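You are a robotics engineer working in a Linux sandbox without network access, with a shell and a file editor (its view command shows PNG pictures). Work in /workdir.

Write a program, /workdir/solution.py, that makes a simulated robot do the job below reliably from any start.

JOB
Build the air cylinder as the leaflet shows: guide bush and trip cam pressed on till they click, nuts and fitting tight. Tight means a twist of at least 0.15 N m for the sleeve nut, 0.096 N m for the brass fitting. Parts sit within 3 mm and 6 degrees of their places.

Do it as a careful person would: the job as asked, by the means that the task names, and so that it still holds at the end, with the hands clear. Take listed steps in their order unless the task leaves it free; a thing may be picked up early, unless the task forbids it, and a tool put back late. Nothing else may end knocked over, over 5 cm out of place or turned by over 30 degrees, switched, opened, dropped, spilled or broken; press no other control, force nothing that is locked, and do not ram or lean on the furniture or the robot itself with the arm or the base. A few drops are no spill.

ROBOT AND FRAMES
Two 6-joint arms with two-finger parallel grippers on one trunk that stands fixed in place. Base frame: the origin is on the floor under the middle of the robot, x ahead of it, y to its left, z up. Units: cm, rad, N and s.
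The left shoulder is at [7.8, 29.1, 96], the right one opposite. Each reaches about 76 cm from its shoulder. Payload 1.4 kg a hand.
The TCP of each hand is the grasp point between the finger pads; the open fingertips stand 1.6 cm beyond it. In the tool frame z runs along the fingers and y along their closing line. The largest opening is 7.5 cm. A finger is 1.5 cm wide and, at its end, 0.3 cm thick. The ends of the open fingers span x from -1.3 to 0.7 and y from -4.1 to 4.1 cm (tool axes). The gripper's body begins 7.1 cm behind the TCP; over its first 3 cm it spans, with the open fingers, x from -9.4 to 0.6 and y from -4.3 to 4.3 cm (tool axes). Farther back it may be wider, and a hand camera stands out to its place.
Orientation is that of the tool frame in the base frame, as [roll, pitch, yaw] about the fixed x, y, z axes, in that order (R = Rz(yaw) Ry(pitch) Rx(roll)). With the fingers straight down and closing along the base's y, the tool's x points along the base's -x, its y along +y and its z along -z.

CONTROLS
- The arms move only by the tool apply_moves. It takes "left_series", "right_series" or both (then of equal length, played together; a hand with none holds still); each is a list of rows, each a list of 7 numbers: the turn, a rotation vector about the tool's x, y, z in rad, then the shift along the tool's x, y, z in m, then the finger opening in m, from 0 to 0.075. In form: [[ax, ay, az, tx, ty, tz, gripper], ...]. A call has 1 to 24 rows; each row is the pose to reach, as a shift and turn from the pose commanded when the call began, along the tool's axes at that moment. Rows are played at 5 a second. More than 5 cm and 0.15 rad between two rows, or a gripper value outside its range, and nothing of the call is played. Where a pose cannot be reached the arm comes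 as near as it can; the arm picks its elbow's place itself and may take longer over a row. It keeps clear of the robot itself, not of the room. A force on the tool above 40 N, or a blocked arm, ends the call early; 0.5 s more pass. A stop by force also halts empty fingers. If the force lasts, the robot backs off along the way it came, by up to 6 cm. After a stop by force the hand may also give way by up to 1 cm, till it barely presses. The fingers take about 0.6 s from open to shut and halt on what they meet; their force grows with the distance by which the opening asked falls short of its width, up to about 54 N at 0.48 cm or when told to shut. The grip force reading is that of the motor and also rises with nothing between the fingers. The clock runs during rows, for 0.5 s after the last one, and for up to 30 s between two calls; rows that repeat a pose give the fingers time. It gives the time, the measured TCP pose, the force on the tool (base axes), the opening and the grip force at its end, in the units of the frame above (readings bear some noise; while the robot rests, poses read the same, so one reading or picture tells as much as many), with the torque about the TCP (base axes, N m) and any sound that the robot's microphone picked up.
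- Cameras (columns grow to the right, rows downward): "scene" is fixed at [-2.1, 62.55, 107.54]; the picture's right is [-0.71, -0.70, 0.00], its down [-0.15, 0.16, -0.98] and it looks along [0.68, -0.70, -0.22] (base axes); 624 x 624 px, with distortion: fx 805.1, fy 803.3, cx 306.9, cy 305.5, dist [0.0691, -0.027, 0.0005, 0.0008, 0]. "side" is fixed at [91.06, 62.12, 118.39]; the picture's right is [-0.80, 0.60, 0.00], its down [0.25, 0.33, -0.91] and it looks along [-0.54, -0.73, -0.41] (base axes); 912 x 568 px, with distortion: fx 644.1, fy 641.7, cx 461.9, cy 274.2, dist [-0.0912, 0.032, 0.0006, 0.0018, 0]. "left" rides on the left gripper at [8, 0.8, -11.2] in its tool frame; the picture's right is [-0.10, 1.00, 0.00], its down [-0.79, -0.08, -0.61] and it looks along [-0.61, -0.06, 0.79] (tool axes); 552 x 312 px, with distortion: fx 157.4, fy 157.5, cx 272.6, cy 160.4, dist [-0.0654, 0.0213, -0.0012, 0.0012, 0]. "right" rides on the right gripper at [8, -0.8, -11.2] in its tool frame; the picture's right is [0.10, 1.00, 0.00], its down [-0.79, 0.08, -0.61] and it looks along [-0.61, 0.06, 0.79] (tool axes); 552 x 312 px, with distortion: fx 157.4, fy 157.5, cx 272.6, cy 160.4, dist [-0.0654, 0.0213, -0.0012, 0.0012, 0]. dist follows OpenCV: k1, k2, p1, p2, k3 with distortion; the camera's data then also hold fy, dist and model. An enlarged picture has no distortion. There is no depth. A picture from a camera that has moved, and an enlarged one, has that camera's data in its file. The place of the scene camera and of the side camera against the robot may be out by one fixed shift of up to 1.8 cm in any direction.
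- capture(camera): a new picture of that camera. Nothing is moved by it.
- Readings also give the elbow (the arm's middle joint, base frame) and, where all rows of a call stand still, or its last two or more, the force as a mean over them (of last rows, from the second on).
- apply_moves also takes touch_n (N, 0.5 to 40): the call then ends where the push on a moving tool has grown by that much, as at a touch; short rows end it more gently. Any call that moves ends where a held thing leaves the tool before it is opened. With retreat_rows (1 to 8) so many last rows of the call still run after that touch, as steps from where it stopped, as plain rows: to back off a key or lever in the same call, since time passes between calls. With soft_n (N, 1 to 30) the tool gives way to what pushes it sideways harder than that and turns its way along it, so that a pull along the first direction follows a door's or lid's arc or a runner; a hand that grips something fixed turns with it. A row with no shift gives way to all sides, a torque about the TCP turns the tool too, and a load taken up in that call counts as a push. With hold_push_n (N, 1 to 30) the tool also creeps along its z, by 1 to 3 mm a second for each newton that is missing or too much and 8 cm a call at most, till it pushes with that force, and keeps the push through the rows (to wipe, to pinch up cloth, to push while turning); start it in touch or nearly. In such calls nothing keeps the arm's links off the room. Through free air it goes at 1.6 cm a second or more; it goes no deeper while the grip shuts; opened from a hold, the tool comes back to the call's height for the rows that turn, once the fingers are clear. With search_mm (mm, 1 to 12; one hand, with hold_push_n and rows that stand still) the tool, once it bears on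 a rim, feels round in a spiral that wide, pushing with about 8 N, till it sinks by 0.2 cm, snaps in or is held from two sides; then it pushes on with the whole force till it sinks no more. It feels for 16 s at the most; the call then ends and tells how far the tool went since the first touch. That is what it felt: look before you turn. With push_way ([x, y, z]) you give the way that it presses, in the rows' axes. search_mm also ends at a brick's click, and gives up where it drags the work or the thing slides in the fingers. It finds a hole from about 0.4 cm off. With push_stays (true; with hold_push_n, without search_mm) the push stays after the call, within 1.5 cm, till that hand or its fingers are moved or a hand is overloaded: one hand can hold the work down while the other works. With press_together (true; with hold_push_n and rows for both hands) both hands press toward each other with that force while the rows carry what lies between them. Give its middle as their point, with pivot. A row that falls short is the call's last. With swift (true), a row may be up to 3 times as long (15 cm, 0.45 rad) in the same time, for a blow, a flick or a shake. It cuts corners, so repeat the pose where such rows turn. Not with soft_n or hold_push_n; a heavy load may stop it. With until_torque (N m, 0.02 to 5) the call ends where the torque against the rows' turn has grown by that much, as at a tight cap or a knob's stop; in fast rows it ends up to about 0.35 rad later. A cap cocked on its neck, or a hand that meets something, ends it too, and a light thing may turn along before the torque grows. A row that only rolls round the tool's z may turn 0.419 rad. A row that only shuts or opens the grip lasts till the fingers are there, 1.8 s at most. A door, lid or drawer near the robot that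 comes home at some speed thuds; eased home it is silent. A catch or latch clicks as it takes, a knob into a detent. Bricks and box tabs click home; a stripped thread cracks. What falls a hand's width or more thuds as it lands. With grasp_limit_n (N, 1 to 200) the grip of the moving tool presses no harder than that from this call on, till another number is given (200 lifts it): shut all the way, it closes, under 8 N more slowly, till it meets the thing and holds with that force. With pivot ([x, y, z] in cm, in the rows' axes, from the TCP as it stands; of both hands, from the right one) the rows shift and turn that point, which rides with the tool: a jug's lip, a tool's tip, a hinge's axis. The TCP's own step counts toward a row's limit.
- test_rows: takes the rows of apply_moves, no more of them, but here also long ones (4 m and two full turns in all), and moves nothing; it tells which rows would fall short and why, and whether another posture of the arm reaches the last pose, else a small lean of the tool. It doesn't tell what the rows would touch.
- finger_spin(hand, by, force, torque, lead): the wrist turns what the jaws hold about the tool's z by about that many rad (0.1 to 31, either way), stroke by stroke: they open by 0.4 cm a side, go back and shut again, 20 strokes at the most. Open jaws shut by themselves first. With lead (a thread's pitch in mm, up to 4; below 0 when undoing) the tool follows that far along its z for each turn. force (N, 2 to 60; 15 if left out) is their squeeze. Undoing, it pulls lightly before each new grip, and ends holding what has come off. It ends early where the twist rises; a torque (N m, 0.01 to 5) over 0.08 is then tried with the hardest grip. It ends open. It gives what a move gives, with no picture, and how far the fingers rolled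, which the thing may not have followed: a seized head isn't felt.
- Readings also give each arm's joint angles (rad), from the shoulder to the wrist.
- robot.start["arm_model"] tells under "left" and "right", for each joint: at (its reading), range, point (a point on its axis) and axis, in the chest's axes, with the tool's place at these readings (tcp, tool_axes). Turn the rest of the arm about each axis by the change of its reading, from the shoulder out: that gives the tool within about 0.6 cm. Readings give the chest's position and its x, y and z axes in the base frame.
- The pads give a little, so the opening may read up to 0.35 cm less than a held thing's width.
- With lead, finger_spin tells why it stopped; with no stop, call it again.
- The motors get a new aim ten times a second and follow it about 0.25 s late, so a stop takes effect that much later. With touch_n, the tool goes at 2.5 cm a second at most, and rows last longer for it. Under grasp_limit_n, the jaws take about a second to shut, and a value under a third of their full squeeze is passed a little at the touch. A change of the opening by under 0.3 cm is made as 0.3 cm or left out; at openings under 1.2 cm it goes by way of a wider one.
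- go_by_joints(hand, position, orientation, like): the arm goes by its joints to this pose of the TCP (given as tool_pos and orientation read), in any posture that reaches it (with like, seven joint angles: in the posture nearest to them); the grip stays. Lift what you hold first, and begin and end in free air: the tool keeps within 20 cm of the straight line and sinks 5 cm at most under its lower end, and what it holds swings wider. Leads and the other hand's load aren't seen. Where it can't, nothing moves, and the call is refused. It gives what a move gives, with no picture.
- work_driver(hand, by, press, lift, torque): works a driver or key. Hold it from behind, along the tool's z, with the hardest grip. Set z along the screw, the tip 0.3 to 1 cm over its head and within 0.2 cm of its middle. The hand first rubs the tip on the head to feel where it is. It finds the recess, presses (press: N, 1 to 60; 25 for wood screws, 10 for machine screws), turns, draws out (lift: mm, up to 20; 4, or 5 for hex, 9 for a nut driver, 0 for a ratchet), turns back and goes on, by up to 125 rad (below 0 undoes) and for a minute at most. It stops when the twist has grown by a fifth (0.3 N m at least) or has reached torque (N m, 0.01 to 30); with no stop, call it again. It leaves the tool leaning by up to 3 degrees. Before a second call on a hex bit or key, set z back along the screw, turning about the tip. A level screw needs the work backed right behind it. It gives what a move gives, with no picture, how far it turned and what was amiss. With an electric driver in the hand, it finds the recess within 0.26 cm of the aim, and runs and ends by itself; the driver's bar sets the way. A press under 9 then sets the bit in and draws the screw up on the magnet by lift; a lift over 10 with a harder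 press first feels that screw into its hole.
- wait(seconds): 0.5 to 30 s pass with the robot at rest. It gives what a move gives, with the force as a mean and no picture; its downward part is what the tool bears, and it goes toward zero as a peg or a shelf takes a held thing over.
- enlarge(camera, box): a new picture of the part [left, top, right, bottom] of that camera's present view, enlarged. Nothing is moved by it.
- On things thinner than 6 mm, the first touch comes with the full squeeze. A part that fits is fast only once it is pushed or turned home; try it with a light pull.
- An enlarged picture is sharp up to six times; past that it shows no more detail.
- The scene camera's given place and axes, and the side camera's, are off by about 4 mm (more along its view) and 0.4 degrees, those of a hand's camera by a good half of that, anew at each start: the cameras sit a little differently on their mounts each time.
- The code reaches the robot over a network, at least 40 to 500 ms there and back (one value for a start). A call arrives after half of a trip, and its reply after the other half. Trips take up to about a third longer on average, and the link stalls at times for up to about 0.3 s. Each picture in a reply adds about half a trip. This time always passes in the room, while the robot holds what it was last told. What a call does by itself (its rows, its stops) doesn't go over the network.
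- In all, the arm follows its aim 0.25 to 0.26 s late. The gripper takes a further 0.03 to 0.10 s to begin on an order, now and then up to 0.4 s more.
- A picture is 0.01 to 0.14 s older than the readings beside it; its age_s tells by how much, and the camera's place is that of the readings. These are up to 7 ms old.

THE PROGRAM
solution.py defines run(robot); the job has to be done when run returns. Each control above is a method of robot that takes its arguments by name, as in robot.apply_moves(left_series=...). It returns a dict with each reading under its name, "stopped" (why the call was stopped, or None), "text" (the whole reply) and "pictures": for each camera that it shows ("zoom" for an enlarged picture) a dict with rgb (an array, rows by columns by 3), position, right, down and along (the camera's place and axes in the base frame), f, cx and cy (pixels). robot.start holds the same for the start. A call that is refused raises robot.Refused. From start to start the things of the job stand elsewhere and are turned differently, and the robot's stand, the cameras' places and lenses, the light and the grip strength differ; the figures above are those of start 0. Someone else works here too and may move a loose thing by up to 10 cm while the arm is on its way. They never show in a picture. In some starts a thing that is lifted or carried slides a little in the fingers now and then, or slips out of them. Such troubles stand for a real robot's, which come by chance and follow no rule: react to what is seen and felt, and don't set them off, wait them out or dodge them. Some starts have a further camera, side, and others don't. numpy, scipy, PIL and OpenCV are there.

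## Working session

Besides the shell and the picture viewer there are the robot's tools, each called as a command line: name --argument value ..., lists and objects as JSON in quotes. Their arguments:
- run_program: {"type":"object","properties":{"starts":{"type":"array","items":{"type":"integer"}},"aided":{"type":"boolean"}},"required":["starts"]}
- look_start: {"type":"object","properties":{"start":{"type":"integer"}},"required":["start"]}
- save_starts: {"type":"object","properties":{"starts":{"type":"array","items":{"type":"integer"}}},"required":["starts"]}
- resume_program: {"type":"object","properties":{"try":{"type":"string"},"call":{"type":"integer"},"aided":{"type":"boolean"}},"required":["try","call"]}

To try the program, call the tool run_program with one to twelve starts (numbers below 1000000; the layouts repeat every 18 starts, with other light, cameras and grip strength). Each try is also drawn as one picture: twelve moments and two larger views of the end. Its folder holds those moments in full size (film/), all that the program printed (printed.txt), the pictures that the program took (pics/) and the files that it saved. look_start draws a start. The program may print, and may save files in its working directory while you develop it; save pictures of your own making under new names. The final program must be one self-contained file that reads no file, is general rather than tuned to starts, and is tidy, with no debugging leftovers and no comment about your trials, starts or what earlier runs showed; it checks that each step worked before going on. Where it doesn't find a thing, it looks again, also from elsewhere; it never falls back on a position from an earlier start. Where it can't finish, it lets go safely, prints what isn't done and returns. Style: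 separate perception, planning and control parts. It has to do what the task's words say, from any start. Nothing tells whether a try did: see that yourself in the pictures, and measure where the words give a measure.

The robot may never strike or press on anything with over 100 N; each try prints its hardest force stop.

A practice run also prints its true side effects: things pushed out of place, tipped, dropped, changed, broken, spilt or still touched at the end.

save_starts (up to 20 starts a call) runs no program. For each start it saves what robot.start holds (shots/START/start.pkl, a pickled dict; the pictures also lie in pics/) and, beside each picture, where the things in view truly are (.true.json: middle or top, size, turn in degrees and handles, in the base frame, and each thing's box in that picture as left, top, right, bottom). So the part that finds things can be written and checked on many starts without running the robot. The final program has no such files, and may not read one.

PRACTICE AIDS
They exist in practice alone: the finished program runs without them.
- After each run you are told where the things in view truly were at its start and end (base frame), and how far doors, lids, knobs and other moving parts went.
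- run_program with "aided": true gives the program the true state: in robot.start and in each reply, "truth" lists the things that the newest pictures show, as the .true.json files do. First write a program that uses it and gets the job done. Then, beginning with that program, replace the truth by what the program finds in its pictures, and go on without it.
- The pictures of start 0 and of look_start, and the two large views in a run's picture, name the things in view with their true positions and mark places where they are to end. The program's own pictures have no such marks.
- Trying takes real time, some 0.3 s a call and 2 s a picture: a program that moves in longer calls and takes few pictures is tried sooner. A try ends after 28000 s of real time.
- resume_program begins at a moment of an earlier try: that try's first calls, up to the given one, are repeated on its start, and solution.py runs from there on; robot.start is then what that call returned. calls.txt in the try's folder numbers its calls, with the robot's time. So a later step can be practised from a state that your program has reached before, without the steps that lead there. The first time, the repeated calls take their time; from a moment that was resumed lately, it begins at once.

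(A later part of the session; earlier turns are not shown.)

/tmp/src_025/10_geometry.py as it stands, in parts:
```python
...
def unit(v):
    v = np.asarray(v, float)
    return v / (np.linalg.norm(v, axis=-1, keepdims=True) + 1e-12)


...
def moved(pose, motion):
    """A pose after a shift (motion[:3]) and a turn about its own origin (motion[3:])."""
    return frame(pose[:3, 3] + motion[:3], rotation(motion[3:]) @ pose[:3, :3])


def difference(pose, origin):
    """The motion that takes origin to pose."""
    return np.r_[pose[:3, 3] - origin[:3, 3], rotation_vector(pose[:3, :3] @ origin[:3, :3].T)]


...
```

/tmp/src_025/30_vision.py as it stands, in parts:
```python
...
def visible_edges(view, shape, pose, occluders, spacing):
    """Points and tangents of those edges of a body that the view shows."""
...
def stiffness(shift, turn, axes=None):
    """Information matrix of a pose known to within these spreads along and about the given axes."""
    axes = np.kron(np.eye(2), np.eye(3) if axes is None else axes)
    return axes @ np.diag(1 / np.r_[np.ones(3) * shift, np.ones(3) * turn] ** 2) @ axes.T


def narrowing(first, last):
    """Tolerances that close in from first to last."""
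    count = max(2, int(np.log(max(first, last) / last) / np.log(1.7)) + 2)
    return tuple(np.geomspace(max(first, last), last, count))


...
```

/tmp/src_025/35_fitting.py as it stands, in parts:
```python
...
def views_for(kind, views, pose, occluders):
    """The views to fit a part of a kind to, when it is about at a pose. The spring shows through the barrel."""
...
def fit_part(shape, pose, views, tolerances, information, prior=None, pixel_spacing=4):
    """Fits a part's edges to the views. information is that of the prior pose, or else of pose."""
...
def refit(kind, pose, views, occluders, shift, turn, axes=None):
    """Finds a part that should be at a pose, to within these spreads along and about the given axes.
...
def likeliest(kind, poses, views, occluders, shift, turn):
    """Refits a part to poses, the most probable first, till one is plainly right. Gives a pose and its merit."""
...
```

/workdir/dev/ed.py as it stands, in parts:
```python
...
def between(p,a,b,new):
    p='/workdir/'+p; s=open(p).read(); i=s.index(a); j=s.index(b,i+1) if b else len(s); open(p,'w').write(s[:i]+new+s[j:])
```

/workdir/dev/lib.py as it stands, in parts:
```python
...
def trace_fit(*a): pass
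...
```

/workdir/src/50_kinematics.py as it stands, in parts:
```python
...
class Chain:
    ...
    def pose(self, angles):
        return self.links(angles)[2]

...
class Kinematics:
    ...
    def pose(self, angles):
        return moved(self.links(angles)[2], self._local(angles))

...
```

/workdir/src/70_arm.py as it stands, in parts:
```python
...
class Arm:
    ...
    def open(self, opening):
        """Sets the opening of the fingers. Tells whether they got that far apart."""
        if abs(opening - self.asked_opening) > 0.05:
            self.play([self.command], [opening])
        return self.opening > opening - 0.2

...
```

```bash
cd /workdir && cat /tmp/held2.py; echo ------; cat /tmp/held.py; echo -----; cat src/30_vision.py
```

```text
import pickle,numpy as np
np.set_printoptions(precision=2,suppress=True,linewidth=200)
R=pickle.load(open('/tmp/held.pkl','rb'))
def pick(res,order,k,stop):
    best=None
    for j,(t,p,m,q) in enumerate([r for r in res if r[0] in order]):
        cr=m-k*q
        if t=='r' and best[0]>stop: break
        if best is None or cr>best[0]: best=(cr,p,m,t)
    return best
V={'cur':(('wide','r'),0.006,0.92),'narrow':(('wide','narrow','r'),0.006,0.92),'n.012':(('wide','narrow','r'),0.012,0.9),'n.02':(('wide','narrow','r'),0.02,0.85),'s.012':(('wide','narrow','stiff','r'),0.012,0.9)}
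for mode in ('hand','all'):
    E={v:[] for v in V}
    for r in R:
        if r[mode] is None: continue
        res,nv=r[mode]; tr=r['truth'][0]
        errs={}
        for v,a in V.items():
            b=pick(res,*a); errs[v]=np.linalg.norm(b[1][:3,3]-tr); E[v].append(errs[v])
        if max(errs.values())>0.22: print(mode,nv,r['run'],r['n'],r['kind'],'endon %.2f'%r['endon'],'prior err %.2f'%np.linalg.norm(r['pose'][:3,3]-tr),{k:round(float(e),2) for k,e in errs.items()},[(t,round(m,2),round(q,1),round(float(np.linalg.norm(p[:3,3]-tr)),2)) for t,p,m,q in res[:3]])
    print(mode,{v:(round(float(np.mean(e)),3),int((np.array(e)>0.25).sum()),len(e)) for v,e in E.items()})
------
exec(open('/workdir/dev/lib.py').read())
C=[c for c in load_cases('02[35]_start*') if c['who']=='held' and np.max(c['shift'])==0.25]
print(len(C))
def cands(c,views):
    """many candidate fits: (tag, fit)"""
    kind,pose=c['kind'],c['pose']; information=stiffness(c['shift'],c['turn'],c['axes'])
    views=views_for(kind,views,pose,c['occluders'])
    tol=narrowing(min(0.6,1.5*np.max(c['shift'])+0.5*np.max(c['turn'])*kind.radius),0.05)
    out=[('wide',fit_part(kind.shape,pose,views,tol,information)),('narrow',fit_part(kind.shape,pose,views,narrowing(0.15,0.05),information)),
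         ('stiff',fit_part(kind.shape,pose,views,narrowing(0.15,0.05),information*9))]
    scatter,random=np.linalg.cholesky(np.linalg.inv(information)),np.random.default_rng(0)
    for i in range(10):
        out.append(('r',fit_part(kind.shape,moved(pose,1.5*scatter@random.normal(size=6)),views,tol,information,pose)))
    res=[]
    for t,f in out:
        m=difference(f.pose,pose); res.append((t,f.pose,f.share/kind.clarity*min(1,f.expected/60),m@information@m))
    return res,len(views)
def job(i):
    c=C[i]; vs=case_views(c); hand=[v for v in vs if v.camera==c['side']]
    return dict(i=i,run=c['run'],n=c['n'],kind=c['kind'].name,foot=c['kind'].foot,pose=c['pose'],fit=c['fit'],merit=c['merit'],truth=truth_of(c),hand=cands(c,hand),all=cands(c,vs) if len(vs)>len(hand) else None,
      endon=abs(unit(c['pose'][:3,3]-hand[0].eye)@c['pose'][:3,2]))
import multiprocessing as mp
idx=[i for i,c in enumerate(C) if c['kind'] in (NUT,FITTING,BUSH,CAM,WASHER)]
print(len(idx))
with mp.Pool(2) as p: R=p.map(job,idx,4)
pickle.dump(R,open('/tmp/held.pkl','wb'))
-----

# =============================================================================================
# Perception: cameras, and the fit of a model's edges to pictures
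# =============================================================================================

def camera_pose(picture):
    """The pose in the base frame that the robot gives for a picture's camera."""
    u, _, vt = np.linalg.svd(np.array([picture["right"], picture["down"], picture["along"]], float).T)
    return frame(picture["position"], u @ vt)


class View:
    """A picture, the pose of its camera, and the robot's bodies that may stand in its way."""

    def __init__(self, camera, picture, pose, blockers=()):
        self.camera, self.pose, self.blockers = camera, pose, list(blockers)
        self.rgb = np.ascontiguousarray(picture["rgb"][..., :3])
        self.focal = np.array([picture["f"], picture.get("fy", picture["f"])], float)
        self.centre = np.array([picture["cx"], picture["cy"]], float) - 0.5
        self.distortion = np.array(picture.get("dist", np.zeros(5)), float)
        self.size = np.array(self.rgb.shape[1::-1])
        self.tone = 16 * np.sqrt(self.rgb.astype(np.float32) + 4)

    @property
    def eye(self):
        return self.pose[:3, 3]

    def project(self, points):
        """Pixels of points; what is behind the camera or far to its side lands outside the picture."""
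        local = (np.asarray(points, float) - self.eye) @ self.pose[:3, :3]
        depth = np.maximum(local[..., 2], 1e-3)
        x, y = local[..., 0] / depth, local[..., 1] / depth
        if self.distortion.any():
            k1, k2, p1, p2, k3 = self.distortion
            r2 = np.minimum(x * x + y * y, 1.6 * np.sum((self.size / 2 / self.focal) ** 2))
            radial = 1 + r2 * (k1 + r2 * (k2 + r2 * k3))
            x, y = np.clip(x, -9, 9), np.clip(y, -9, 9)
            x, y = (x * radial + 2 * p1 * x * y + p2 * (r2 + 2 * x * x),
                    y * radial + 2 * p2 * x * y + p1 * (r2 + 2 * y * y))
        pixels = np.stack([x, y], -1) * self.focal + self.centre
        return np.where(local[..., 2:] > 0.5, np.clip(pixels, -9e3, 9e3), -9e3)

    def rays(self, pixels):
        """Directions in which pixels look."""
        flat = (np.asarray(pixels, float).reshape(-1, 1, 2) - self.centre) / self.focal
        if self.distortion.any():
            flat = cv2.undistortPoints(flat, np.eye(3), self.distortion)
        return unit(np.c_[flat[:, 0], np.ones(len(flat))] @ self.pose[:3, :3].T)

    def shows(self, pixels, border=0):
        return ((pixels >= border) & (pixels <= self.size - 1 - border)).all(-1)

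    def scale_at(self, point):
        """Pixels per cm at a point."""
        return self.focal[0] / max(3.0, (point - self.eye) @ self.pose[:3, 2])


def sample(image, pixels):
    """Bilinear samples of an image at a 2-D array of pixels."""
    pixels = np.asarray(pixels, np.float32)
    return cv2.remap(image, pixels[..., 0], pixels[..., 1], cv2.INTER_LINEAR, borderMode=cv2.BORDER_REPLICATE)


def visible_edges(view, shape, pose, occluders, spacing):
    """Points and tangents of those edges of a body that the view shows."""
    eye = transform(inverse(pose), view.eye)
    local, tangents = shape.edge_points(eye, spacing)
    points = transform(pose, local)
    keep = np.flatnonzero(view.shows(view.project(points), 3))
    keep = keep[~hidden_by([(shape, pose), *occluders], points[keep], view.eye)]
    keep = keep[~hidden_by(view.blockers, points[keep], view.eye, -0.06)]
    return points[keep], tangents[keep] @ pose[:3, :3].T


class Marks:
    """What a picture shows across the expected edges of a model.

    For each model point: the offsets (pixels along the edge's normal) and strengths of the
    clearest steps or white lines near it, and how its own offset changes as the point moves.
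    """

    CANDIDATES, STEP = 4, 0.5

    def __init__(self, view, points, tangents, reach, line_width=None, weight=1.0):
        pixels = view.project(points)
        along = unit(view.project(points + 0.01 * tangents) - pixels)
        across = along[:, ::-1] * [-1, 1]
        slopes = [((view.project(points + 0.01 * axis) - pixels) * across).sum(1) / 0.01 for axis in np.eye(3)]
        self.points, self.slopes, self.reach, self.weight = points, np.stack(slopes, 1), reach, weight
        blur = 0.8 if line_width is None else float(np.clip(0.35 * line_width, 0.8, 3.0))
        offsets = np.arange(-reach - 3 * blur, reach + 3 * blur + 0.01, self.STEP)
        grid = pixels[:, None] + across[:, None] * offsets[None, :, None]
        profiles = sum(sample(view.tone, grid + slide * along[:, None]) for slide in (-1.3, 0, 1.3)) / 3
        if line_width is None:
            slope = gaussian_filter1d(profiles, blur / self.STEP, axis=1, order=1) / self.STEP
            response = np.sqrt((slope ** 2).mean(2))
        else:
            bend = gaussian_filter1d(profiles[..., 0], blur / self.STEP, axis=1, order=2)
            response = -bend * (blur / self.STEP) ** 2
        left, middle, right = response[:, :-2], response[:, 1:-1], response[:, 2:]
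        peaks = np.where((middle > left) & (middle >= right) & (np.abs(offsets[1:-1]) <= reach)
                         & view.shows(grid[:, 1:-1], 2), np.maximum(middle, 0), 0)
        places = offsets[1:-1] + self.STEP * 0.5 * (left - right) / np.minimum(left - 2 * middle + right, -1e-6)
        best = np.argsort(-peaks, axis=1)[:, :self.CANDIDATES]
        heights = np.take_along_axis(peaks, best, 1)
        self.offsets = np.clip(np.take_along_axis(places, best, 1), -2 * reach, 2 * reach)
        self.strengths = heights ** 2 / (heights ** 2 + 3.0 ** 2 + (0.3 * heights[:, :1]) ** 2)

    def jacobian(self, about):
        """Change of the offsets as the points shift and turn about a place."""
        return np.c_[self.slopes, np.cross(self.points - about, self.slopes)]


class Fit:
    """A fitted pose, its covariance, and how many of the expected edge points were found."""

    def __init__(self, pose, covariance, expected, found):
        self.pose, self.covariance, self.expected, self.found = pose, covariance, expected, found
        self.share = found / max(expected, 1)

    def spread_at(self, point):
        """Standard deviation of a point that rides with the pose, in its worst direction."""
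        lever = np.c_[np.eye(3), -cross_matrix(point - self.pose[:3, 3])]
        return float(np.sqrt(np.linalg.eigvalsh(lever @ self.covariance @ lever.T)[-1]))


def stiffness(shift, turn, axes=None):
    """Information matrix of a pose known to within these spreads along and about the given axes."""
    axes = np.kron(np.eye(2), np.eye(3) if axes is None else axes)
    return axes @ np.diag(1 / np.r_[np.ones(3) * shift, np.ones(3) * turn] ** 2) @ axes.T


def narrowing(first, last):
    """Tolerances that close in from first to last."""
    count = max(2, int(np.log(max(first, last) / last) / np.log(1.7)) + 2)
    return tuple(np.geomspace(max(first, last), last, count))


def align(pose, find_marks, tolerances, prior_information, prior=None, sign=1):
    """Moves a pose until the model's edges lie on those of the pictures.

    find_marks(pose, tolerance) gives the Marks for a pose. With sign -1 the pose is that of the
    camera and the model stands still.
    """
    prior = pose if prior is None else prior
    information, expected, found = prior_information, 0, 0.0
    for tolerance in tolerances:
        marks = find_marks(pose, tolerance)
        if not marks:
            break
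        jacobian = sign * np.vstack([m.jacobian(pose[:3, 3]) for m in marks])
        offsets, strengths = np.vstack([m.offsets for m in marks]), np.vstack([m.strengths for m in marks])
        reach = np.concatenate([np.full(len(m.points), m.reach) for m in marks])
        trust = np.concatenate([np.full(len(m.points), m.weight) for m in marks])
        pull = prior_information @ difference(prior, pose)
        motion = np.zeros(6)
        for share in (0.6, 0.6, 0.45, 0.45, 0.33, 0.33, 0.25, 0.25):
            width = np.maximum(share * reach, 0.7)
            match = strengths * np.exp(-0.5 * ((offsets - (jacobian @ motion)[:, None]) / width[:, None]) ** 2)
            total = match.sum(1)
            target = (match * offsets).sum(1) / (total + 1e-9)
            weight = trust * total / (total + 0.25) / (1.0 + width ** 2)
            information = prior_information + jacobian.T @ (jacobian * weight[:, None])
            motion = np.linalg.solve(information, pull + jacobian.T @ (weight * target))
        pose = moved(pose, motion)
        expected, found = float(trust.sum()), float(trust @ match.max(1))
    return Fit(pose, np.linalg.inv(information), expected, found)


def body_marks(view, shape, pose, occluders, tolerance, weight=1.0, line_width=None, pixel_spacing=4):
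    """Marks of one body in one view, as a list; tolerance is how far off it may be, in cm."""
    scale = view.scale_at(pose[:3, 3])
    points, tangents = visible_edges(view, shape, pose, occluders, np.clip(pixel_spacing / scale, 0.06, 0.6))
    if len(points) < 4:
        return []
    scale = view.scale_at(np.median(points, 0))
    return [Marks(view, points, tangents, float(np.clip(tolerance * scale, 1.6, 24)),
                  line_width and line_width * scale, weight)]


def fit_camera(views, pose, prior_information, tolerances, landmarks=(), carried=(), occluders=()):
    """Finds the pose of the camera that took the views.

    landmarks are further bodies of known pose, occluders only hide things, and carried bodies
    (posed in the camera's frame) ride with the camera.
    """
    standing = list(views[0].blockers)

    def set_pose(candidate):
        for view in views:
            view.pose, view.blockers = candidate, standing + [(shape, candidate @ place) for shape, place in carried]

    def find_marks(candidate, tolerance):
        set_pose(candidate)
        fixed, marks = [(FIXTURE, np.eye(4)), *landmarks], []
        for view in views:
            marks += body_marks(view, PATTERN, np.eye(4), [*fixed, *occluders], tolerance, 1.0, PRINT_WIDTH)
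            if tolerance > 0.25:
                marks += body_marks(view, MAT, np.eye(4), [*fixed, *occluders], tolerance, 0.5)
            for body in fixed:
                marks += body_marks(view, *body, [b for b in [*fixed, *occluders] if b is not body], tolerance, 0.5)
        return marks

    fit = align(pose, find_marks, tolerances, prior_information, sign=-1)
    for view in views:
        view.blockers = standing
    return fit


def fit_mount(pictures, openings, mount):
    """Finds the pose of a hand's camera in the tool frame from its pictures of the fingers."""
    def find_marks(candidate, tolerance):
        return [marks for picture, opening in zip(pictures, openings) for finger in finger_bodies(np.eye(4), opening)
                for marks in body_marks(View("hand", picture, candidate), *finger, [], tolerance)]

    fits = [align(moved(mount, np.r_[mount[:3, :3] @ shift, 0, 0, 0]), find_marks, (0.5, 0.35, 0.2, 0.1, 0.05, 0.05),
                  stiffness((0.2, 0.2, 0.35), 0.004, mount[:3, :3]), mount, -1)
            for shift in ((0, 0, 0), (0.3, 0, 0), (-0.3, 0, 0), (0, 0.3, 0), (0, -0.3, 0))]
    return max(fits, key=lambda fit: fit.share)


def mat_likeness(view):
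    """A blurred picture of how green each pixel is, from 0 to 1."""
    red, green, blue = np.log(cv2.GaussianBlur(view.rgb.astype(np.float32), (0, 0), 1.0) + 8).transpose(2, 0, 1)
    greenness = np.minimum((green - red) / 0.25, (green - blue) / 0.06)
    return cv2.GaussianBlur(np.clip(greenness - 0.3, 0, 1).astype(np.float32), (0, 0), 1.5)


def find_kit(views):
    """Roughly where the kit frame's origin is, from views posed in the base frame."""
    xs, ys = np.meshgrid(np.arange(0.0, 100), np.arange(-60.0, 60), indexing="ij")
    around_x, around_y = np.meshgrid(np.arange(-25, 26), np.arange(-33, 34), indexing="ij")
    on_mat = (around_x >= MAT_X[0]) & (around_x <= MAT_X[1]) & (around_y >= MAT_Y[0]) & (around_y <= MAT_Y[1])
    votes = np.where(on_mat, 1, -1.5).astype(np.float32)
    likenesses, best = [mat_likeness(view) for view in views], (-np.inf, None)
    for z in np.arange(62.0, 88):
        pixels = [view.project(np.stack([xs, ys, np.full(xs.shape, z)], -1)) for view in views]
        seen = np.array([sample(likeness, at) * view.shows(at) for view, likeness, at in zip(views, likenesses, pixels)])
        scores = cv2.filter2D(seen.sum(0) ** 1.5, -1, votes, borderType=cv2.BORDER_CONSTANT)
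        at = np.unravel_index(scores.argmax(), scores.shape)
        if scores[at] > best[0]:
            best = scores[at], np.array([xs[at], ys[at], z])
    return best[1]


def aim_at_mat(view, span):
    """Turns the view's camera by up to span about each axis so that the mat's outline is matched."""
    xs, ys = np.meshgrid(np.arange(MAT_X[0] - 3.2, MAT_X[1] + 4, 1.6), np.arange(MAT_Y[0] - 3.2, MAT_Y[1] + 4, 1.6))
    points = np.c_[xs.ravel(), ys.ravel(), np.zeros(xs.size)] + [0.5, 0.5, 0]
    on_mat = MAT.hulls[0].distance(points - [0, 0, 0.4]) < 0
    on_plate = (np.abs(points[:, 0]) < 4.7) & (np.abs(points[:, 1]) < 9.1)
    votes = np.where(on_mat & ~on_plate, 1.0, -1.5)
    points[on_plate, 2] = 1.4
    likeness, best = mat_likeness(view), view.pose
    for step, count in ((span / 5, 5), (span / 15, 2)):
        steps = np.arange(-count, count + 1) * step
        poses, scores = [best @ frame(axes=rotation(turn)) for turn in itertools.product(steps, repeat=3)], []
        for view.pose in poses:
            pixels = view.project(points)
            scores.append((sample(likeness, pixels[None])[0] * view.shows(pixels)) @ votes)
        best = poses[int(np.argmax(scores))]
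    return best
```

```bash
cd /workdir && cat src/39_scene.py src/85_handling.py src/90_job.py
```

```text
# =============================================================================================
# Perception: what is known of the scene
# =============================================================================================

class Part:
    """One part of the kit. Its pose is None while it is held or lost, its place None while it is loose.

    An inspected pose was seen from close by, a doubted one was not borne out, and a fast part is pressed
    or screwed on. It is counted how often the part was dropped, not seen where it should be, searched
    for in vain and let go in its place.
    """

    def __init__(self, kind, pose=None):
        self.kind, self.pose, self.place = kind, pose, None
        self.inspected = self.doubted = self.fast = False
        self.losses = self.misses = self.vain_searches = self.insertions = 0


class Scene:
    """The things round the robot."""

    SEARCH_ORDER = (RING, SPRING, CAP, CAM, FITTING, BUSH, NUT, BARREL, PISTON, WASHER)

    def __init__(self):
        self.room = [(FIXTURE, np.eye(4)), (SHIRTS, np.eye(4))]
        pegs = iter(WASHER_PEGS)
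        self.parts = [Part(place.kind, WASHER.standing(*next(pegs), PEG_TOP) if place.kind is WASHER else None)
                      for place in PLACES]

    def loose(self):
        return [part for part in self.parts if part.place is None]

    def needs_search(self):
        return any(part.doubted or (part.pose is None and part.vain_searches < 2) for part in self.loose())

    def part_in(self, place):
        return next((part for part in self.parts if part.place is place), None)

    def bodies(self, *without):
        return self.room + [(part.kind.shape, part.pose) for part in self.parts
                            if part.pose is not None and part not in without]

    def landmarks_and_occluders(self):
        landmarks = [(part.kind.shape, part.pose) for part in self.parts if part.place and part.kind in (CAP, BARREL)]
        known = [FIXTURE, *(shape for shape, _ in landmarks)]
        return dict(landmarks=landmarks, occluders=[body for body in self.bodies() if body[0] not in known])

    def guide_to(self, place):
        return next((part for part in self.parts if part.kind is place.guide), None)

    def guide_offset(self, place, height):
        """How far the part that guides another one to a place is off the cylinder's axis, at about a height."""
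        guide = self.guide_to(place)
        if not guide:
            return np.zeros(3)
        along = np.clip(height - guide.pose[2, 3], -guide.kind.height / 2, guide.kind.height / 2)
        return np.clip(transform(guide.pose, Z_AXIS * along * guide.pose[2, 2]), -0.3, 0.3) * [1, 1, 0]

    def locate(self, part, poses, views, shift, turn):
        """Fits a part to views, from near one of some poses. Gives its pose and the merit of that.

        A single view leaves the depth in doubt. So a part that seems to have just missed a place is also
        tried in it, and one that seems sunk into the floor is tried on it.
        """
        kind, others = part.kind, self.bodies(part)
        pose, merit = likeliest(kind, poses, views, others, shift, turn)
        for place in (place for place in PLACES if place.kind is kind and self.part_in(place) in (None, part)):
            if place.is_near(pose) and place.misfit(pose) > 0.8 and kind is not SPRING:
                inside = [given for given in poses if place.misfit(given) < 0.8][:2] + [place.rest]
                rival, rival_merit = likeliest(kind, inside, views, others, 0.08, 0.02)
                note("rival", "%.2f against %.2f" % (rival_merit, merit), "misfit %.2f against %.2f" % (place.misfit(rival), place.misfit(pose)))
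                if rival_merit > merit - 0.12 and place.misfit(rival) < min(1, place.misfit(pose)):
                    pose, merit = rival, rival_merit
        if 0.08 < -height_over_floor(kind, pose) < 0.6:
            fit, raised_merit = refit(kind, on_floor(kind, pose), views, others, (0.25, 0.25, 0.01), 0.05)
            note("raised", "%.2f against %.2f" % (raised_merit, merit), height_over_floor(kind, pose), height_over_floor(kind, fit.pose))
            pose = fit.pose if raised_merit > merit - 0.12 else pose
        return on_floor(kind, pose) if 0 < -height_over_floor(kind, pose) < 0.6 else pose, merit

    def update(self, views):
        """Checks the loose parts against views of the whole table, and finds those that are lost or have moved."""
        def in_doubt(part):
            if part.doubted or part.pose is None:
                return True
            fit, merit = refit(part.kind, part.pose, views, self.bodies(part), 0.2, 0.08)
            note("check", part.kind.name, "merit %.2f n %d" % (merit, fit.expected), fit.pose[:3, 3])
            return 0 < merit < 0.5 and fit.expected > 40

        doubted = list(filter(in_doubt, self.loose()))
        finder = PartFinder(views, self.bodies(*doubted))
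        for kind in sorted({part.kind for part in doubted}, key=self.SEARCH_ORDER.index):
            parts = [part for part in doubted if part.kind is kind]
            poses = finder.find(kind, len(parts))
            if len(poses) < len(parts) and any(part.losses or part.insertions for part in parts):
                poses += PartFinder(views, finder.bodies, perched=True).find(kind, len(parts) - len(poses))
            poses += [part.pose for part in parts if part.pose is not None
                      and all(norm(part.pose[:3, 3] - pose[:3, 3]) > 1.5 for pose in poses)]
            for part, pose in zip(parts, itertools.chain(poses, itertools.repeat(None))):
                part.pose, part.inspected, part.doubted = pose, False, False
                part.vain_searches = part.vain_searches + 1 if pose is None else 0


# =============================================================================================
# Control: taking parts up and setting them down
# =============================================================================================

def carried_along(kind, old, new, free_tilt=0.0):
    """The least rigid motion that takes a part from one pose to one like another; a tilt up to free_tilt is left."""
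    turn = rotation_vector(swing(old[:3, 2], new[:3, 2]))
    matrix = rotation(turn * max(0.0, 1 - free_tilt / (norm(turn) + 1e-9)))
    if not kind.round:
        x, y, _ = new[:3, :3].T @ matrix @ old[:3, 0]
        matrix = rotation(new[:3, 2] * (np.pi / 4 - (np.arctan2(y, x) + np.pi / 4) % (np.pi / 2))) @ matrix
    return shifted(turned(np.eye(4), matrix, old[:3, 3]), new[:3, 3] - old[:3, 3])


class Handler:
    """Takes parts up, and sets them down under the cameras' guidance."""

    TOUCH, DOWN, HOVER, PROBE = 15, 0.25, 0.45, 0.75
    SPOTS = [radius * heading(2 * np.pi * index / count)
             for radius, count in ((0, 1), (0.22, 6), (0.44, 10)) for index in range(count)]

    def __init__(self, scene, surveyor, inspector):
        self.scene, self.surveyor, self.inspector = scene, surveyor, inspector

    def go_over(self, hold):
        self.surveyor.go(hold.arm, hold.arm.kinematics.angles(hold.top), hold.opening)

    @contextlib.contextmanager
    def visit(self, hold):
        """Brings the hand over a hold, and up from it again whatever happens there."""
        arm = hold.arm
        try:
            self.go_over(hold)
            yield arm
        except Setback:
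            arm.shunned.append(hold.tool)
            raise
        finally:
            way_up = hold.top[:3, 3] - arm.pose[:3, 3]
            if way_up[2] > 0.3 and norm(way_up[:2]) < 3:
                if not arm.held and not arm.open(hold.opening):
                    self.free_fingers(hold)
                arm.glide(shifted(arm.pose, Z_AXIS * way_up[2]), step=0.9)

    @staticmethod
    def free_fingers(hold):
        """Takes fingers that have opened against something back to where they have room, or else eases them off it."""
        arm = hold.arm
        arm.glide(shifted(hold.tool, Z_AXIS * max(0.0, arm.pose[2, 3] - hold.tool[2, 3])), step=0.3)
        if not arm.open(hold.opening):
            arm.open(max(arm.opening - 0.3, hold.width + 0.1))

    def see_under(self, hold, part, poses):
        """Finds how a part lies under the hand that is over a hold."""
        if not self.inspector.look(hold.arm, part, poses):
            self.inspector.look_again(hold.arm, part, poses)
            self.go_over(hold)
            self.inspector.look(hold.arm, part, [part.pose])

    def reach(self, hold, tool, tolerance):
        """Takes the open hand from over a hold down to about that hold."""
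        arm = hold.arm
        if hold.rise > 3:
            arm.glide(shifted(tool, Z_AXIS * hold.rise))
        arm.glide(shifted(tool, -Z_AXIS * 0.07), step=0.5, touch_n=self.TOUCH)
        if arm.pose[2, 3] - tool[2, 3] > 0.4:
            raise Setback("the fingers met something on their way down")
        arm.settle(tool, tolerance)

    def grip(self, part, hold):
        """Grips a part from over a hold, unless it lies otherwise than that was planned for. Tells whether it did."""
        arm, kind, planned = hold.arm, part.kind, part.pose
        self.see_under(hold, part, [planned] + [planned @ FLIP] * (kind in (NUT, BUSH, CAM, FITTING)))
        change = carried_along(kind, planned, part.pose)
        if norm(transform(change, hold.tool[:3, 3]) - hold.tool[:3, 3]) > 0.3 or change[:3, :3].trace() < 2.99:
            return False
        change = change @ frame(planned[:3, 3] - hold.station.pose[:3, 3])
        self.reach(hold, change @ hold.tool, (0.12, 0.12, 0.09 if kind.height < 2 else 0.15))
        held_pose = inverse(arm.pose) @ change @ hold.station.pose
        held_pose[1, 3] = (inverse(hold.tool) @ hold.station.pose)[1, 3]
        if not arm.shut(kind.squeeze, hold.width):
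            part.doubted = True
            raise Setback(f"the fingers did not close on the {kind.name}")
        arm.held, arm.held_pose, arm.good_grip, part.pose = part, held_pose, True, None
        return True

    def take(self, part, hold):
        """Takes a part up, if it lies as the hold was planned for. Tells whether it did."""
        with self.visit(hold):
            return self.grip(part, hold)

    def aim(self, hold):
        """The pose of the tool that brings the held part to a station, as the part now sits in the fingers."""
        arm, station = hold.arm, hold.station
        tool = carried_along(station.kind, hold.tool @ arm.held_pose, station.pose, 0.04 / station.kind.height) @ hold.tool
        if not is_free(arm, tool, hold.width, station.room, -0.1, 0.02):
            raise Setback(f"the {station.kind.name} has moved in the fingers")
        return tool

    def deliver(self, hold):
        """Takes the held part to a station, lets it go there and sees where it has come to rest."""
        part, place = hold.arm.held, hold.station.place
        with self.visit(hold) as arm:
            if not any(self.inspector.see_held(arm, place) for _ in range(2)) and place:
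                arm.good_grip, part.misses = False, part.misses + 1
                raise Setback(f"the {part.kind.name} cannot be made out in the fingers")
            try:
                (self.insert if place else self.lower)(hold)
                arm.held = None
                arm.open(hold.opening)
            finally:
                if not arm.held:
                    pose = arm.pose @ arm.held_pose
                    part.pose, part.inspected = place.rest if place else hold.station.pose, False
                    part.insertions += bool(place)
        poses = [pose]
        if place:
            heights = [0, pose[2, 3] - place.rest[2, 3], place.depth]
            poses = [shifted(place.rest, Z_AXIS * height) for index, height in enumerate(heights)
                     if all(abs(height - other) > 0.4 for other in heights[:index])]
        self.inspector.see_landed(arm, part, poses, place)

    def lower(self, hold):
        """Stands the held part on the mat."""
        arm, tool = hold.arm, self.aim(hold)
        arm.glide(shifted(tool, Z_AXIS * 0.3), step=0.5, touch_n=self.TOUCH)
        if not arm.stop:
            arm.settle(shifted(tool, Z_AXIS * 0.3), (0.3, 0.3, 0.15))
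            arm.glide(tool)

    def insert(self, hold):
        """Lowers the held part into its place, till it can be let go."""
        arm, place, goal = hold.arm, hold.station.place, hold.station.pose
        drop = goal[2, 3] - place.rest[2, 3]
        mouth = max(place.depth - drop, 0)
        for attempt in range(3):
            if attempt or hold.rise > mouth + 2.5:
                arm.glide(shifted(self.aim(hold), Z_AXIS * (mouth + 1)), step=0.8)
                self.inspector.see_held(arm, place, 0.15, 0.05)
            if mouth < 0.15:
                arm.glide(self.aim(hold), step=0.5, touch_n=self.TOUCH)
            elif not self.feel_down(hold, mouth):
                continue
            if drop > place.caught:
                self.centre(arm, goal, place)
            self.inspector.see_held(arm, None, 0.1, 0.03)
            pose = arm.pose @ arm.held_pose
            miss = transform(pose, arm.held.kind.foot) - transform(goal, arm.held.kind.foot)
            note("insert", attempt, "miss", miss, "tilt %.2f" % np.arccos(min(1, pose[2, 2])), "F", arm.reading("wrist_force"))
            if miss[2] < max(place.caught - drop, self.DOWN) and norm(miss[:2]) < 0.45 and pose[2, 2] > 0.96:
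                return
        arm.good_grip = False
        raise Setback(f"the {place.kind.name} does not go in")

    def feel_down(self, hold, mouth):
        """Takes the held part through a mouth at a height over a hold, and on down. Tells whether it went in."""
        arm, place, tool = hold.arm, hold.station.place, self.aim(hold)
        entry = shifted(tool, self.scene.guide_offset(place, place.mouth))
        over = shifted(entry, Z_AXIS * (mouth + self.HOVER))
        arm.glide(shifted(over, Z_AXIS * 0.5), shifted(over, Z_AXIS * 0.25), over, step=0.7)
        arm.settle(over, (0.06, 0.06, 0.15), transform(arm.held_pose, place.kind.foot))
        spot = self.peck(arm, entry, mouth, self.SPOTS)
        if spot is not None and mouth > self.PROBE - 0.2:
            low = shifted(tool, spot + self.scene.guide_offset(place, place.mouth - mouth) - Z_AXIS * 0.2 * (place.travel > 0))
            arm.glide(low, step=0.5, touch_n=self.TOUCH)
            if arm.pose[2, 3] - tool[2, 3] > self.DOWN + 0.1:
                way_on = self.peck(arm, low, arm.pose[2, 3] - low[2, 3], self.SPOTS[1:7])
                arm.glide(shifted(low, 0 if way_on is None else way_on), step=0.5, touch_n=self.TOUCH)
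        return spot is not None

    def peck(self, arm, tool, level, spots):
        """Lowers the held part past a level over a pose of the tool, at one spot after another round that pose,
        till nothing holds it up. Gives the shift to that spot, or None."""
        before = []
        for spot in spots:
            at = shifted(tool, spot + Z_AXIS * level)
            high, low = shifted(at, Z_AXIS * self.HOVER), shifted(at, -Z_AXIS * min(self.PROBE, level + 0.3))
            higher = shifted(high, Z_AXIS * 0.25)
            arm.glide(*([*before, higher, high] if spot.any() else []), low, low, step=0.4)
            note("peck", spot[:2], "sunk %.2f" % (at[2, 3] - arm.pose[2, 3]), "off", (arm.pose - at)[:2, 3], "F", arm.reading("wrist_force"), trace_truth(arm.held.kind, arm.pose @ arm.held_pose))
            if at[2, 3] - arm.pose[2, 3] > min(0.37, level / 2):
                return spot
            before = [higher]
        return None

    def centre(self, arm, goal, place):
        """Brings the foot of the held part right over a place, at the height of a goal, to let it fall from there."""
        kind = arm.held.kind
        goal = shifted(goal, self.scene.guide_offset(place, place.rest[2, 3] - kind.height / 2))
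        for _ in range(3):
            self.inspector.see_held(arm, None, 0.1, 0.03)
            tool = carried_along(kind, arm.pose @ arm.held_pose, goal, 0.1 / kind.height) @ arm.pose
            foot = transform(arm.held_pose, kind.foot)
            note("centre", transform(arm.pose, foot) - transform(goal, kind.foot))
            if norm((transform(arm.pose, foot) - transform(goal, kind.foot)) / (0.07, 0.07, 0.25)) < 1:
                break
            arm.settle(shifted(tool, transform(goal, kind.foot) - transform(tool, foot)), (0.05, 0.05, 0.2), foot)

    def reseat(self, part, hold):
        """Lifts a part that has lodged just over its place a little, and lets it fall from the middle."""
        place, lodged = part.place, part.pose
        with self.visit(hold) as arm:
            part.place = None
            if not self.grip(part, hold):
                return
            try:
                arm.glide(shifted(arm.pose, Z_AXIS * 0.5), step=0.3)
                self.centre(arm, frame(lodged[:3, 3] * Z_AXIS + Z_AXIS * 0.25), place)
            finally:
                arm.held, part.pose, part.inspected = None, lodged, False
        self.inspector.see_landed(arm, part, [place.rest, lodged], place)


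# =============================================================================================
# The job
# =============================================================================================

class Job:
    """Builds the cylinder step by step. A step that meets a setback is taken up again from what is then seen."""

    ATTEMPTS, MOVES = 10, 8

    def __init__(self, robot):
        pictures = robot.start["pictures"]
        kit_origin = find_kit([View(camera, picture, camera_pose(picture)) for camera, picture in pictures.items()])
        self.rig, self.scene = Rig(robot, kit_origin), Scene()
        eyes = Eyes(self.rig, self.scene)
        self.surveyor = Surveyor(self.rig, eyes, self.scene, kit_origin)
        self.inspector = Inspector(eyes, self.scene, self.surveyor)
        self.handler = Handler(self.scene, self.surveyor, self.inspector)
        self.fastener = Fastener(self.rig, self.scene, self.handler, self.inspector)
        self.clicks_before = {}

    def steps(self):
        """What is to be done, in the leaflet's order, as words and an action."""
        steps, nuts = [("look over the table", self.surveyor.survey)], [p for p in PLACES if p.kind is NUT]
        for place in PLACES:
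            name = place.kind.name
            if place.twist:
                words, action = f"screw on a {name}", self.screw_on
            elif place.travel:
                words, action = f"press on the {name}", self.press_on
            else:
                words, action = f"put in a {name}", self.seat if place.kind is SPRING else self.put_in
            steps.append((words, functools.partial(action, place)))
            if place is nuts[-1]:
                steps += [("tighten a sleeve nut", functools.partial(self.tighten, nuts[index]))
                          for index in (3, 0, 1, 2) * 2]
            if place in (nuts[-1], PLACES[-1]):
                steps.append(("press home again what has popped out", self.press_again))
        return steps + [("take the hands clear", self.clear_away)]

    def carry_out(self, action):
        """Takes a step, again and again if need be. Tells whether it worked."""
        for _ in range(self.ATTEMPTS):
            try:
                action()
                return True
            except Setback as setback:
                print(f"Setback: {setback}.")
                note("SETBACK", setback)
        return False

    def loose_part_for(self, place):
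        """The loose part that lies nearest to a place. While any part is missing, the table is looked over first."""
        def known():
            return [part for part in self.scene.loose() if part.kind is place.kind and part.pose is not None]

        if self.scene.needs_search() or not known():
            self.surveyor.survey()
        if not known():
            raise Setback(f"no {place.kind.name} is to be seen")
        return min(known(), key=lambda part: norm(part.pose[:3, 3] - place.pose[:3, 3]))

    def is_in(self, part, place, leniency):
        """Tells whether a loose part is seen to rest in a place, and if so notes that."""
        if place.misfit(part.pose) < leniency and not part.inspected:
            nearer = min(self.rig.arms, key=lambda arm: norm(transform(arm.kinematics.base, arm.chain.base)))
            self.inspector.look_again(nearer, part, [part.pose])
        part.place = place if place.misfit(part.pose) < leniency else None
        note("misfit", part.kind.name, "%.2f" % place.misfit(part.pose), "IN" if part.place else "")
        return part.place is place

    def put_in(self, place):
        """Brings a part to rest in a place, unless one is there. Gives that part."""
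        for _ in range(self.MOVES):
            arm = self.rig.holder()
            part = self.scene.part_in(place) or (arm.held if arm else self.loose_part_for(place))
            if part.place or (not arm and self.is_in(part, place, 1 + 0.15 * np.clip(part.insertions - 1, 0, 3))):
                return part
            carriage = Carriage(place, self.rig.arms, self.scene.bodies(part))
            source, target = ((None, carriage.from_hand(arm, arm.good_grip)) if arm
                              else carriage.first_move(part.pose) or (None, None))
            if not target:
                if not arm and self.is_in(part, place, 1.6):
                    return part
                part.doubted = not arm
                raise Setback(f"no way is found to bring the {part.kind.name} to its place")
            if arm or self.handler.take(part, source):
                self.handler.deliver(target)
        raise Setback(f"the {place.kind.name} is not yet in its place")

    def seat(self, place):
        """Puts in the spring. It may lodge on the boss that is to centre it, and is then set off that."""
        for _ in range(self.MOVES):
            part = self.put_in(place)
            if part.pose[2, 3] - place.pose[2, 3] < 0.25:
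                return
            hold = pinching_hold(part, self.rig.arms, self.scene.bodies(part))
            if not hold:
                break
            self.handler.reseat(part, hold)
        raise Setback("the spring has not gone down")

    def press_on(self, place):
        clicks = self.clicks_before.setdefault(place, self.rig.clicks)
        part = self.put_in(place)
        if self.rig.clicks <= clicks:
            self.fastener.press(part)

    def press_again(self):
        """Presses the part that clicked last home again, if it has since been heard to pop out."""
        self.press_on(list(self.clicks_before)[-1])

    def screw_on(self, place):
        part = self.put_in(place)
        (self.fastener.run_down if place.kind is NUT else self.fastener.tighten)(part)

    def tighten(self, place):
        self.fastener.tighten(self.put_in(place))

    def clear_away(self):
        """Sets down what a hand still holds, and parks both arms."""
        arm = self.rig.holder()
        if arm:
            place = next(place for place in PLACES if place.kind is arm.held.kind)
            hold = Carriage(place, self.rig.arms, self.scene.bodies()).from_hand(arm, to_place=False)
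            if hold:
                self.handler.deliver(hold)
        for arm in self.rig.arms:
            self.surveyor.park(arm)


def run(robot):
    job = Job(robot)
    steps = job.steps()
    for index, (words, action) in enumerate(steps):
        note("STEP", index, words)
        trace_step(job, index)
        if not job.carry_out(action):
            job.carry_out(job.clear_away)
            left = collections.Counter(words for words, _ in steps[index:-1] or steps[-1:])
            print("Not done:", "; ".join(words + f" ({count} times)" * (count > 1) for words, count in left.items()) + ".")
            return
    print("The cylinder is built.")
```

```bash
cd /workdir && export OMP_NUM_THREADS=1 OPENBLAS_NUM_THREADS=1 && cat > /tmp/e1.py <<'EOF'
exec(open('/workdir/dev/ed.py').read())
between('src/35_fitting.py','def refit(','def likeliest(','''def refit(kind, pose, views, occluders, shift, turn, axes=None, depth=np.inf):
    """Finds a part that should be at a pose, to within these spreads along and about the given axes.

    depth is the spread along the line of sight, should only one view show the part. Gives the Fit and its
    merit, which is about 1 where the edges are as clear as usual, and 0 where so little of the part is
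    in sight that anything might pass for it.
    """
    def merit(fit):
        return fit.share / kind.clarity * min(1, fit.expected / 60)

    def credit(fit):
        motion = difference(fit.pose, pose)
        return merit(fit) - 0.008 * motion @ information @ motion

    def witnesses(candidate, least):
        return [view for view in views if len(visible_edges(view, kind.shape, candidate, [], 0.1)[0]) > least]

    views, information = views_for(kind, views, pose, occluders), stiffness(shift, turn, axes)
    sights = [np.r_[unit(pose[:3, 3] - view.eye), 0, 0, 0] / depth for view in witnesses(pose, 20)]
    firm = information + (np.outer(*sights * 2) if len(sights) == 1 else 0)
    tolerances = narrowing(min(0.6, 1.5 * np.max(shift) + 0.5 * np.max(turn) * kind.radius), 0.05)
    best = max((fit_part(kind.shape, pose, views, steps, firm) for steps in (tolerances, narrowing(0.15, 0.05))),
               key=credit)
    scatter, random = np.linalg.cholesky(np.linalg.inv(firm)), np.random.default_rng(0)
    for _ in range(10):
        if credit(best) > 0.92:
            break
        start = moved(pose, 1.5 * scatter @ random.normal(size=6))
        best = max(best, fit_part(kind.shape, start, views, tolerances, firm, pose), key=credit)
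    trace_fit(kind, best, views)
    return best, merit(best) * bool(witnesses(best.pose, 40))


''')
EOF
cp src/35_fitting.py /tmp/35_old.py; cat dev/ed.py; python3 /tmp/e1.py; tail -55 src/35_fitting.py | head -50; cat dev/lib.py
```

```text
def sub(p,a,b,n=1):
    p='/workdir/'+p; s=open(p).read(); assert a in s,(p,a); open(p,'w').write(s.replace(a,b) if n==0 else s.replace(a,b,n))
def between(p,a,b,new):
    p='/workdir/'+p; s=open(p).read(); i=s.index(a); j=s.index(b,i+1) if b else len(s); open(p,'w').write(s[:i]+new+s[j:])
    return views


def fit_part(shape, pose, views, tolerances, information, prior=None, pixel_spacing=4):
    """Fits a part's edges to the views. information is that of the prior pose, or else of pose."""
    def find_marks(candidate, tolerance):
        return [marks for view in views
                for marks in body_marks(view, shape, candidate, [], tolerance, pixel_spacing=pixel_spacing)]

    return align(pose, find_marks, tolerances, information, prior)


def refit(kind, pose, views, occluders, shift, turn, axes=None, depth=np.inf):
    """Finds a part that should be at a pose, to within these spreads along and about the given axes.

    depth is the spread along the line of sight, should only one view show the part. Gives the Fit and its
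    merit, which is about 1 where the edges are as clear as usual, and 0 where so little of the part is
    in sight that anything might pass for it.
    """
    def merit(fit):
        return fit.share / kind.clarity * min(1, fit.expected / 60)

    def credit(fit):
        motion = difference(fit.pose, pose)
        return merit(fit) - 0.008 * motion @ information @ motion

    def witnesses(candidate, least):
        return [view for view in views if len(visible_edges(view, kind.shape, candidate, [], 0.1)[0]) > least]

    views, information = views_for(kind, views, pose, occluders), stiffness(shift, turn, axes)
    sights = [np.r_[unit(pose[:3, 3] - view.eye), 0, 0, 0] / depth for view in witnesses(pose, 20)]
    firm = information + (np.outer(*sights * 2) if len(sights) == 1 else 0)
    tolerances = narrowing(min(0.6, 1.5 * np.max(shift) + 0.5 * np.max(turn) * kind.radius), 0.05)
    best = max((fit_part(kind.shape, pose, views, steps, firm) for steps in (tolerances, narrowing(0.15, 0.05))),
               key=credit)
    scatter, random = np.linalg.cholesky(np.linalg.inv(firm)), np.random.default_rng(0)
    for _ in range(10):
        if credit(best) > 0.92:
            break
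        start = moved(pose, 1.5 * scatter @ random.normal(size=6))
        best = max(best, fit_part(kind.shape, start, views, tolerances, firm, pose), key=credit)
    trace_fit(kind, best, views)
    return best, merit(best) * bool(witnesses(best.pose, 40))


def likeliest(kind, poses, views, occluders, shift, turn):
    """Refits a part to poses, the most probable first, till one is plainly right. Gives a pose and its merit."""
    found = []
    for pose in poses:
        fit, merit = refit(kind, pose, views, occluders, shift, turn)
import sys, glob, pickle, json, time, os
from PIL import Image
for _f in sorted(glob.glob('/workdir/src/*.py')): exec(compile(open(_f).read(),_f,'exec'))
np.set_printoptions(precision=3,suppress=True,linewidth=200)
def dots(view,X,im=None,scale=1,col=(255,0,255),r=10):
    if im is None: im=cv2.resize(view.rgb,None,fx=scale,fy=scale,interpolation=cv2.INTER_CUBIC)
    for u in (view.project(X)+0.5)*scale-0.5:
        if abs(u).max()<5e3: cv2.circle(im,(int(round(u[0]*16)),int(round(u[1]*16))),r,col,-1,cv2.LINE_AA,4)
    return im
def show(view,bodies,scale=1,im=None,col=(255,0,255),px=5,occ=()):
    for b in bodies:
        X,_=visible_edges(view,*b,[o for o in list(bodies)+list(occ) if o is not b],np.clip(px/scale/view.scale_at(b[1][:3,3]),0.04,0.8)); im=dots(view,X,im,scale,col)
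    return im
def sheet(ims,cols,path='/tmp/a.png',width=None):
    h=max(i.shape[0] for i in ims); w=max(i.shape[1] for i in ims); rows=-(-len(ims)//cols); W=np.zeros((rows*h,cols*w,3),np.uint8)
    for k,i in enumerate(ims): W[k//cols*h:k//cols*h+i.shape[0],k%cols*w:k%cols*w+i.shape[1]]=i
    if width: W=cv2.resize(W,None,fx=width/W.shape[1],fy=width/W.shape[1],interpolation=cv2.INTER_AREA)
    Image.fromarray(W).save(path)
def label(im,t): cv2.putText(im,str(t),(5,18),0,0.6,(255,255,0),2); return im
def shot(s):
    st=pickle.load(open(f'/workdir/shots/{s}/start.pkl','rb')); T={}
    for c in st['pictures']:
        for t in json.load(open(f'/workdir/shots/{s}/pics/000_{c}.true.json'))['things']: T[(t['name'],tuple(t['centre']))]=t
    tr=list(T.values()); o=np.mean([t['centre'] for t in tr if 'washer' in t['name']],0)+[12.5,0,-1.1]
    return st,tr,o
KINDS={'buffer ring':RING,'cylinder barrel':BARREL,'rodded piston':PISTON,'return spring':SPRING,'front cap':CAP,'guide bush':BUSH,'nylon washer':WASHER,'sleeve nut':NUT,'trip cam':CAM,'brass fitting':FITTING}
def rpose(r,h): return frame(r[h+'_tool_pos'],Rotation.from_euler('xyz',r[h+'_orientation']).as_matrix())
def crop(V,X,rad,out=200,bodies=()):
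    u=V.project(X); s=max(8,rad*V.scale_at(X)); k=out/(2*s)
    im=cv2.warpAffine(V.rgb,np.array([[k,0,out/2-k*u[0]],[0,k,out/2-k*u[1]]]),(out,out),flags=cv2.INTER_CUBIC)
    for b in bodies:
        P,_=visible_edges(V,*b,[],rad/25)
        for q in (V.project(P)-u)*k+out/2:
            if abs(q).max()<2e3: cv2.circle(im,(int(q[0]*16),int(q[1]*16)),8,(255,0,255),-1,cv2.LINE_AA,4)
    return im
def note(*a): print(*a)
def trace_fit(*a): pass
def dict_view(d):
    bl=[]
    for hs,p in d['blockers']:
        s=Shape()
        for h in hs: s.add_hull(h)
        bl.append((s,p))
    return View(d['camera'],d,d['pose'],bl)
def survey(s):
    d=pickle.load(open(glob.glob(f'/workdir/runs/0[01]?_start{s}/survey.pkl')[-1] if s not in(19,31) else f'/workdir/runs/009_start{s}/survey.pkl','rb'))
    return d,[dict_view(v) for v in d['views']]
def trace_way(c,w): c.log=w
def trace_found(f,found):
    f.log=[(round(float(m),2),p[:3,3].round(1).tolist(),p[:3,2].round(1).tolist()) for p,m in found]; return f.log
def run_pictures(run):
    """call number -> (name, lazy picture)"""
    d=f'/workdir/runs/{run}'; fs=sorted((f for f in glob.glob(d+'/pics/*.json') if not os.path.basename(f).startswith('000')),key=lambda f:int(os.path.basename(f).split('_')[0]))
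    ns=[int(l.split()[0]) for l in open(d+'/calls.txt') if l.split()[-1] in('capture','enlarge')]
    assert abs(len(fs)-len(ns))<2,(len(fs),len(ns)); return dict(zip(ns,fs))
def load_picture(f):
    p=json.load(open(f)); p['rgb']=np.array(Image.open(f[:-5]+'.png').convert('RGB')); return p
def load_job(path,robot=None):
    names={'buffer ring': RING, 'cylinder barrel': BARREL, 'rodded piston': PISTON, 'return spring': SPRING, 'front cap': CAP,'guide bush': BUSH, 'nylon washer': WASHER, 'sleeve nut': NUT, 'trip cam': CAM, 'brass fitting': FITTING}
    shared=dict(enumerate([*names.values(), *[k.shape for k in names.values()], FIXTURE, SHIRTS, TRUNK, TRAY, LEAFLET, MAT, TABLE, PALM,*FINGERS.values(), *PLACES]))
    class U(pickle.Unpickler):
        def persistent_load(self,key): return robot if key=='robot' else globals()[key[6:]] if key.startswith('class ') else shared[int(key)]
    out=U(open(path,'rb')).load()
    for a in out[0].rig.arms:
        k=a.kinematics
        if len(k.errors)==36:
            k.errors=np.r_[k.errors,0]; k.covariance=np.pad(k.covariance,(0,1)); k._apply_errors()
            if k.sightings: s=k.sightings[-1]; k.learn(s[0],s[1],np.linalg.inv(s[2])-k.SLACK)
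    out[0].inspector.last_views=[]
    return out
def load_cases(pattern):
    names=list(KINDS.values()); shared=dict(enumerate([*names, *[k.shape for k in names], FIXTURE, SHIRTS, TRUNK, TRAY, LEAFLET, MAT, TABLE, PALM,*FINGERS.values(), *PLACES]))
    class U(pickle.Unpickler):
        def persistent_load(self,key): return globals()[key[6:]] if key.startswith('class ') else shared[int(key)]
    C=[c for f in sorted(glob.glob(f'/workdir/cases/{pattern}.pkl')) for c in U(open(f,'rb')).load()]
    return sorted(C,key=lambda c:(c['run'],c['n']))
def case_views(c):
    vs=[copy.copy(v) for v in c['views']]
    for v in vs: v.rgb=np.array(Image.open(v.file[:-5]+'.png').convert('RGB')); v.tone=16*np.sqrt(v.rgb.astype(np.float32)+4)
    return vs
def truth_of(c,pose=None):
    pose=c['pose'] if pose is None else pose
    return min(c['truth'],key=lambda t:norm(t[0]-pose[:3,3])) if c['truth'] else (np.full(3,np.nan),0,0)
```

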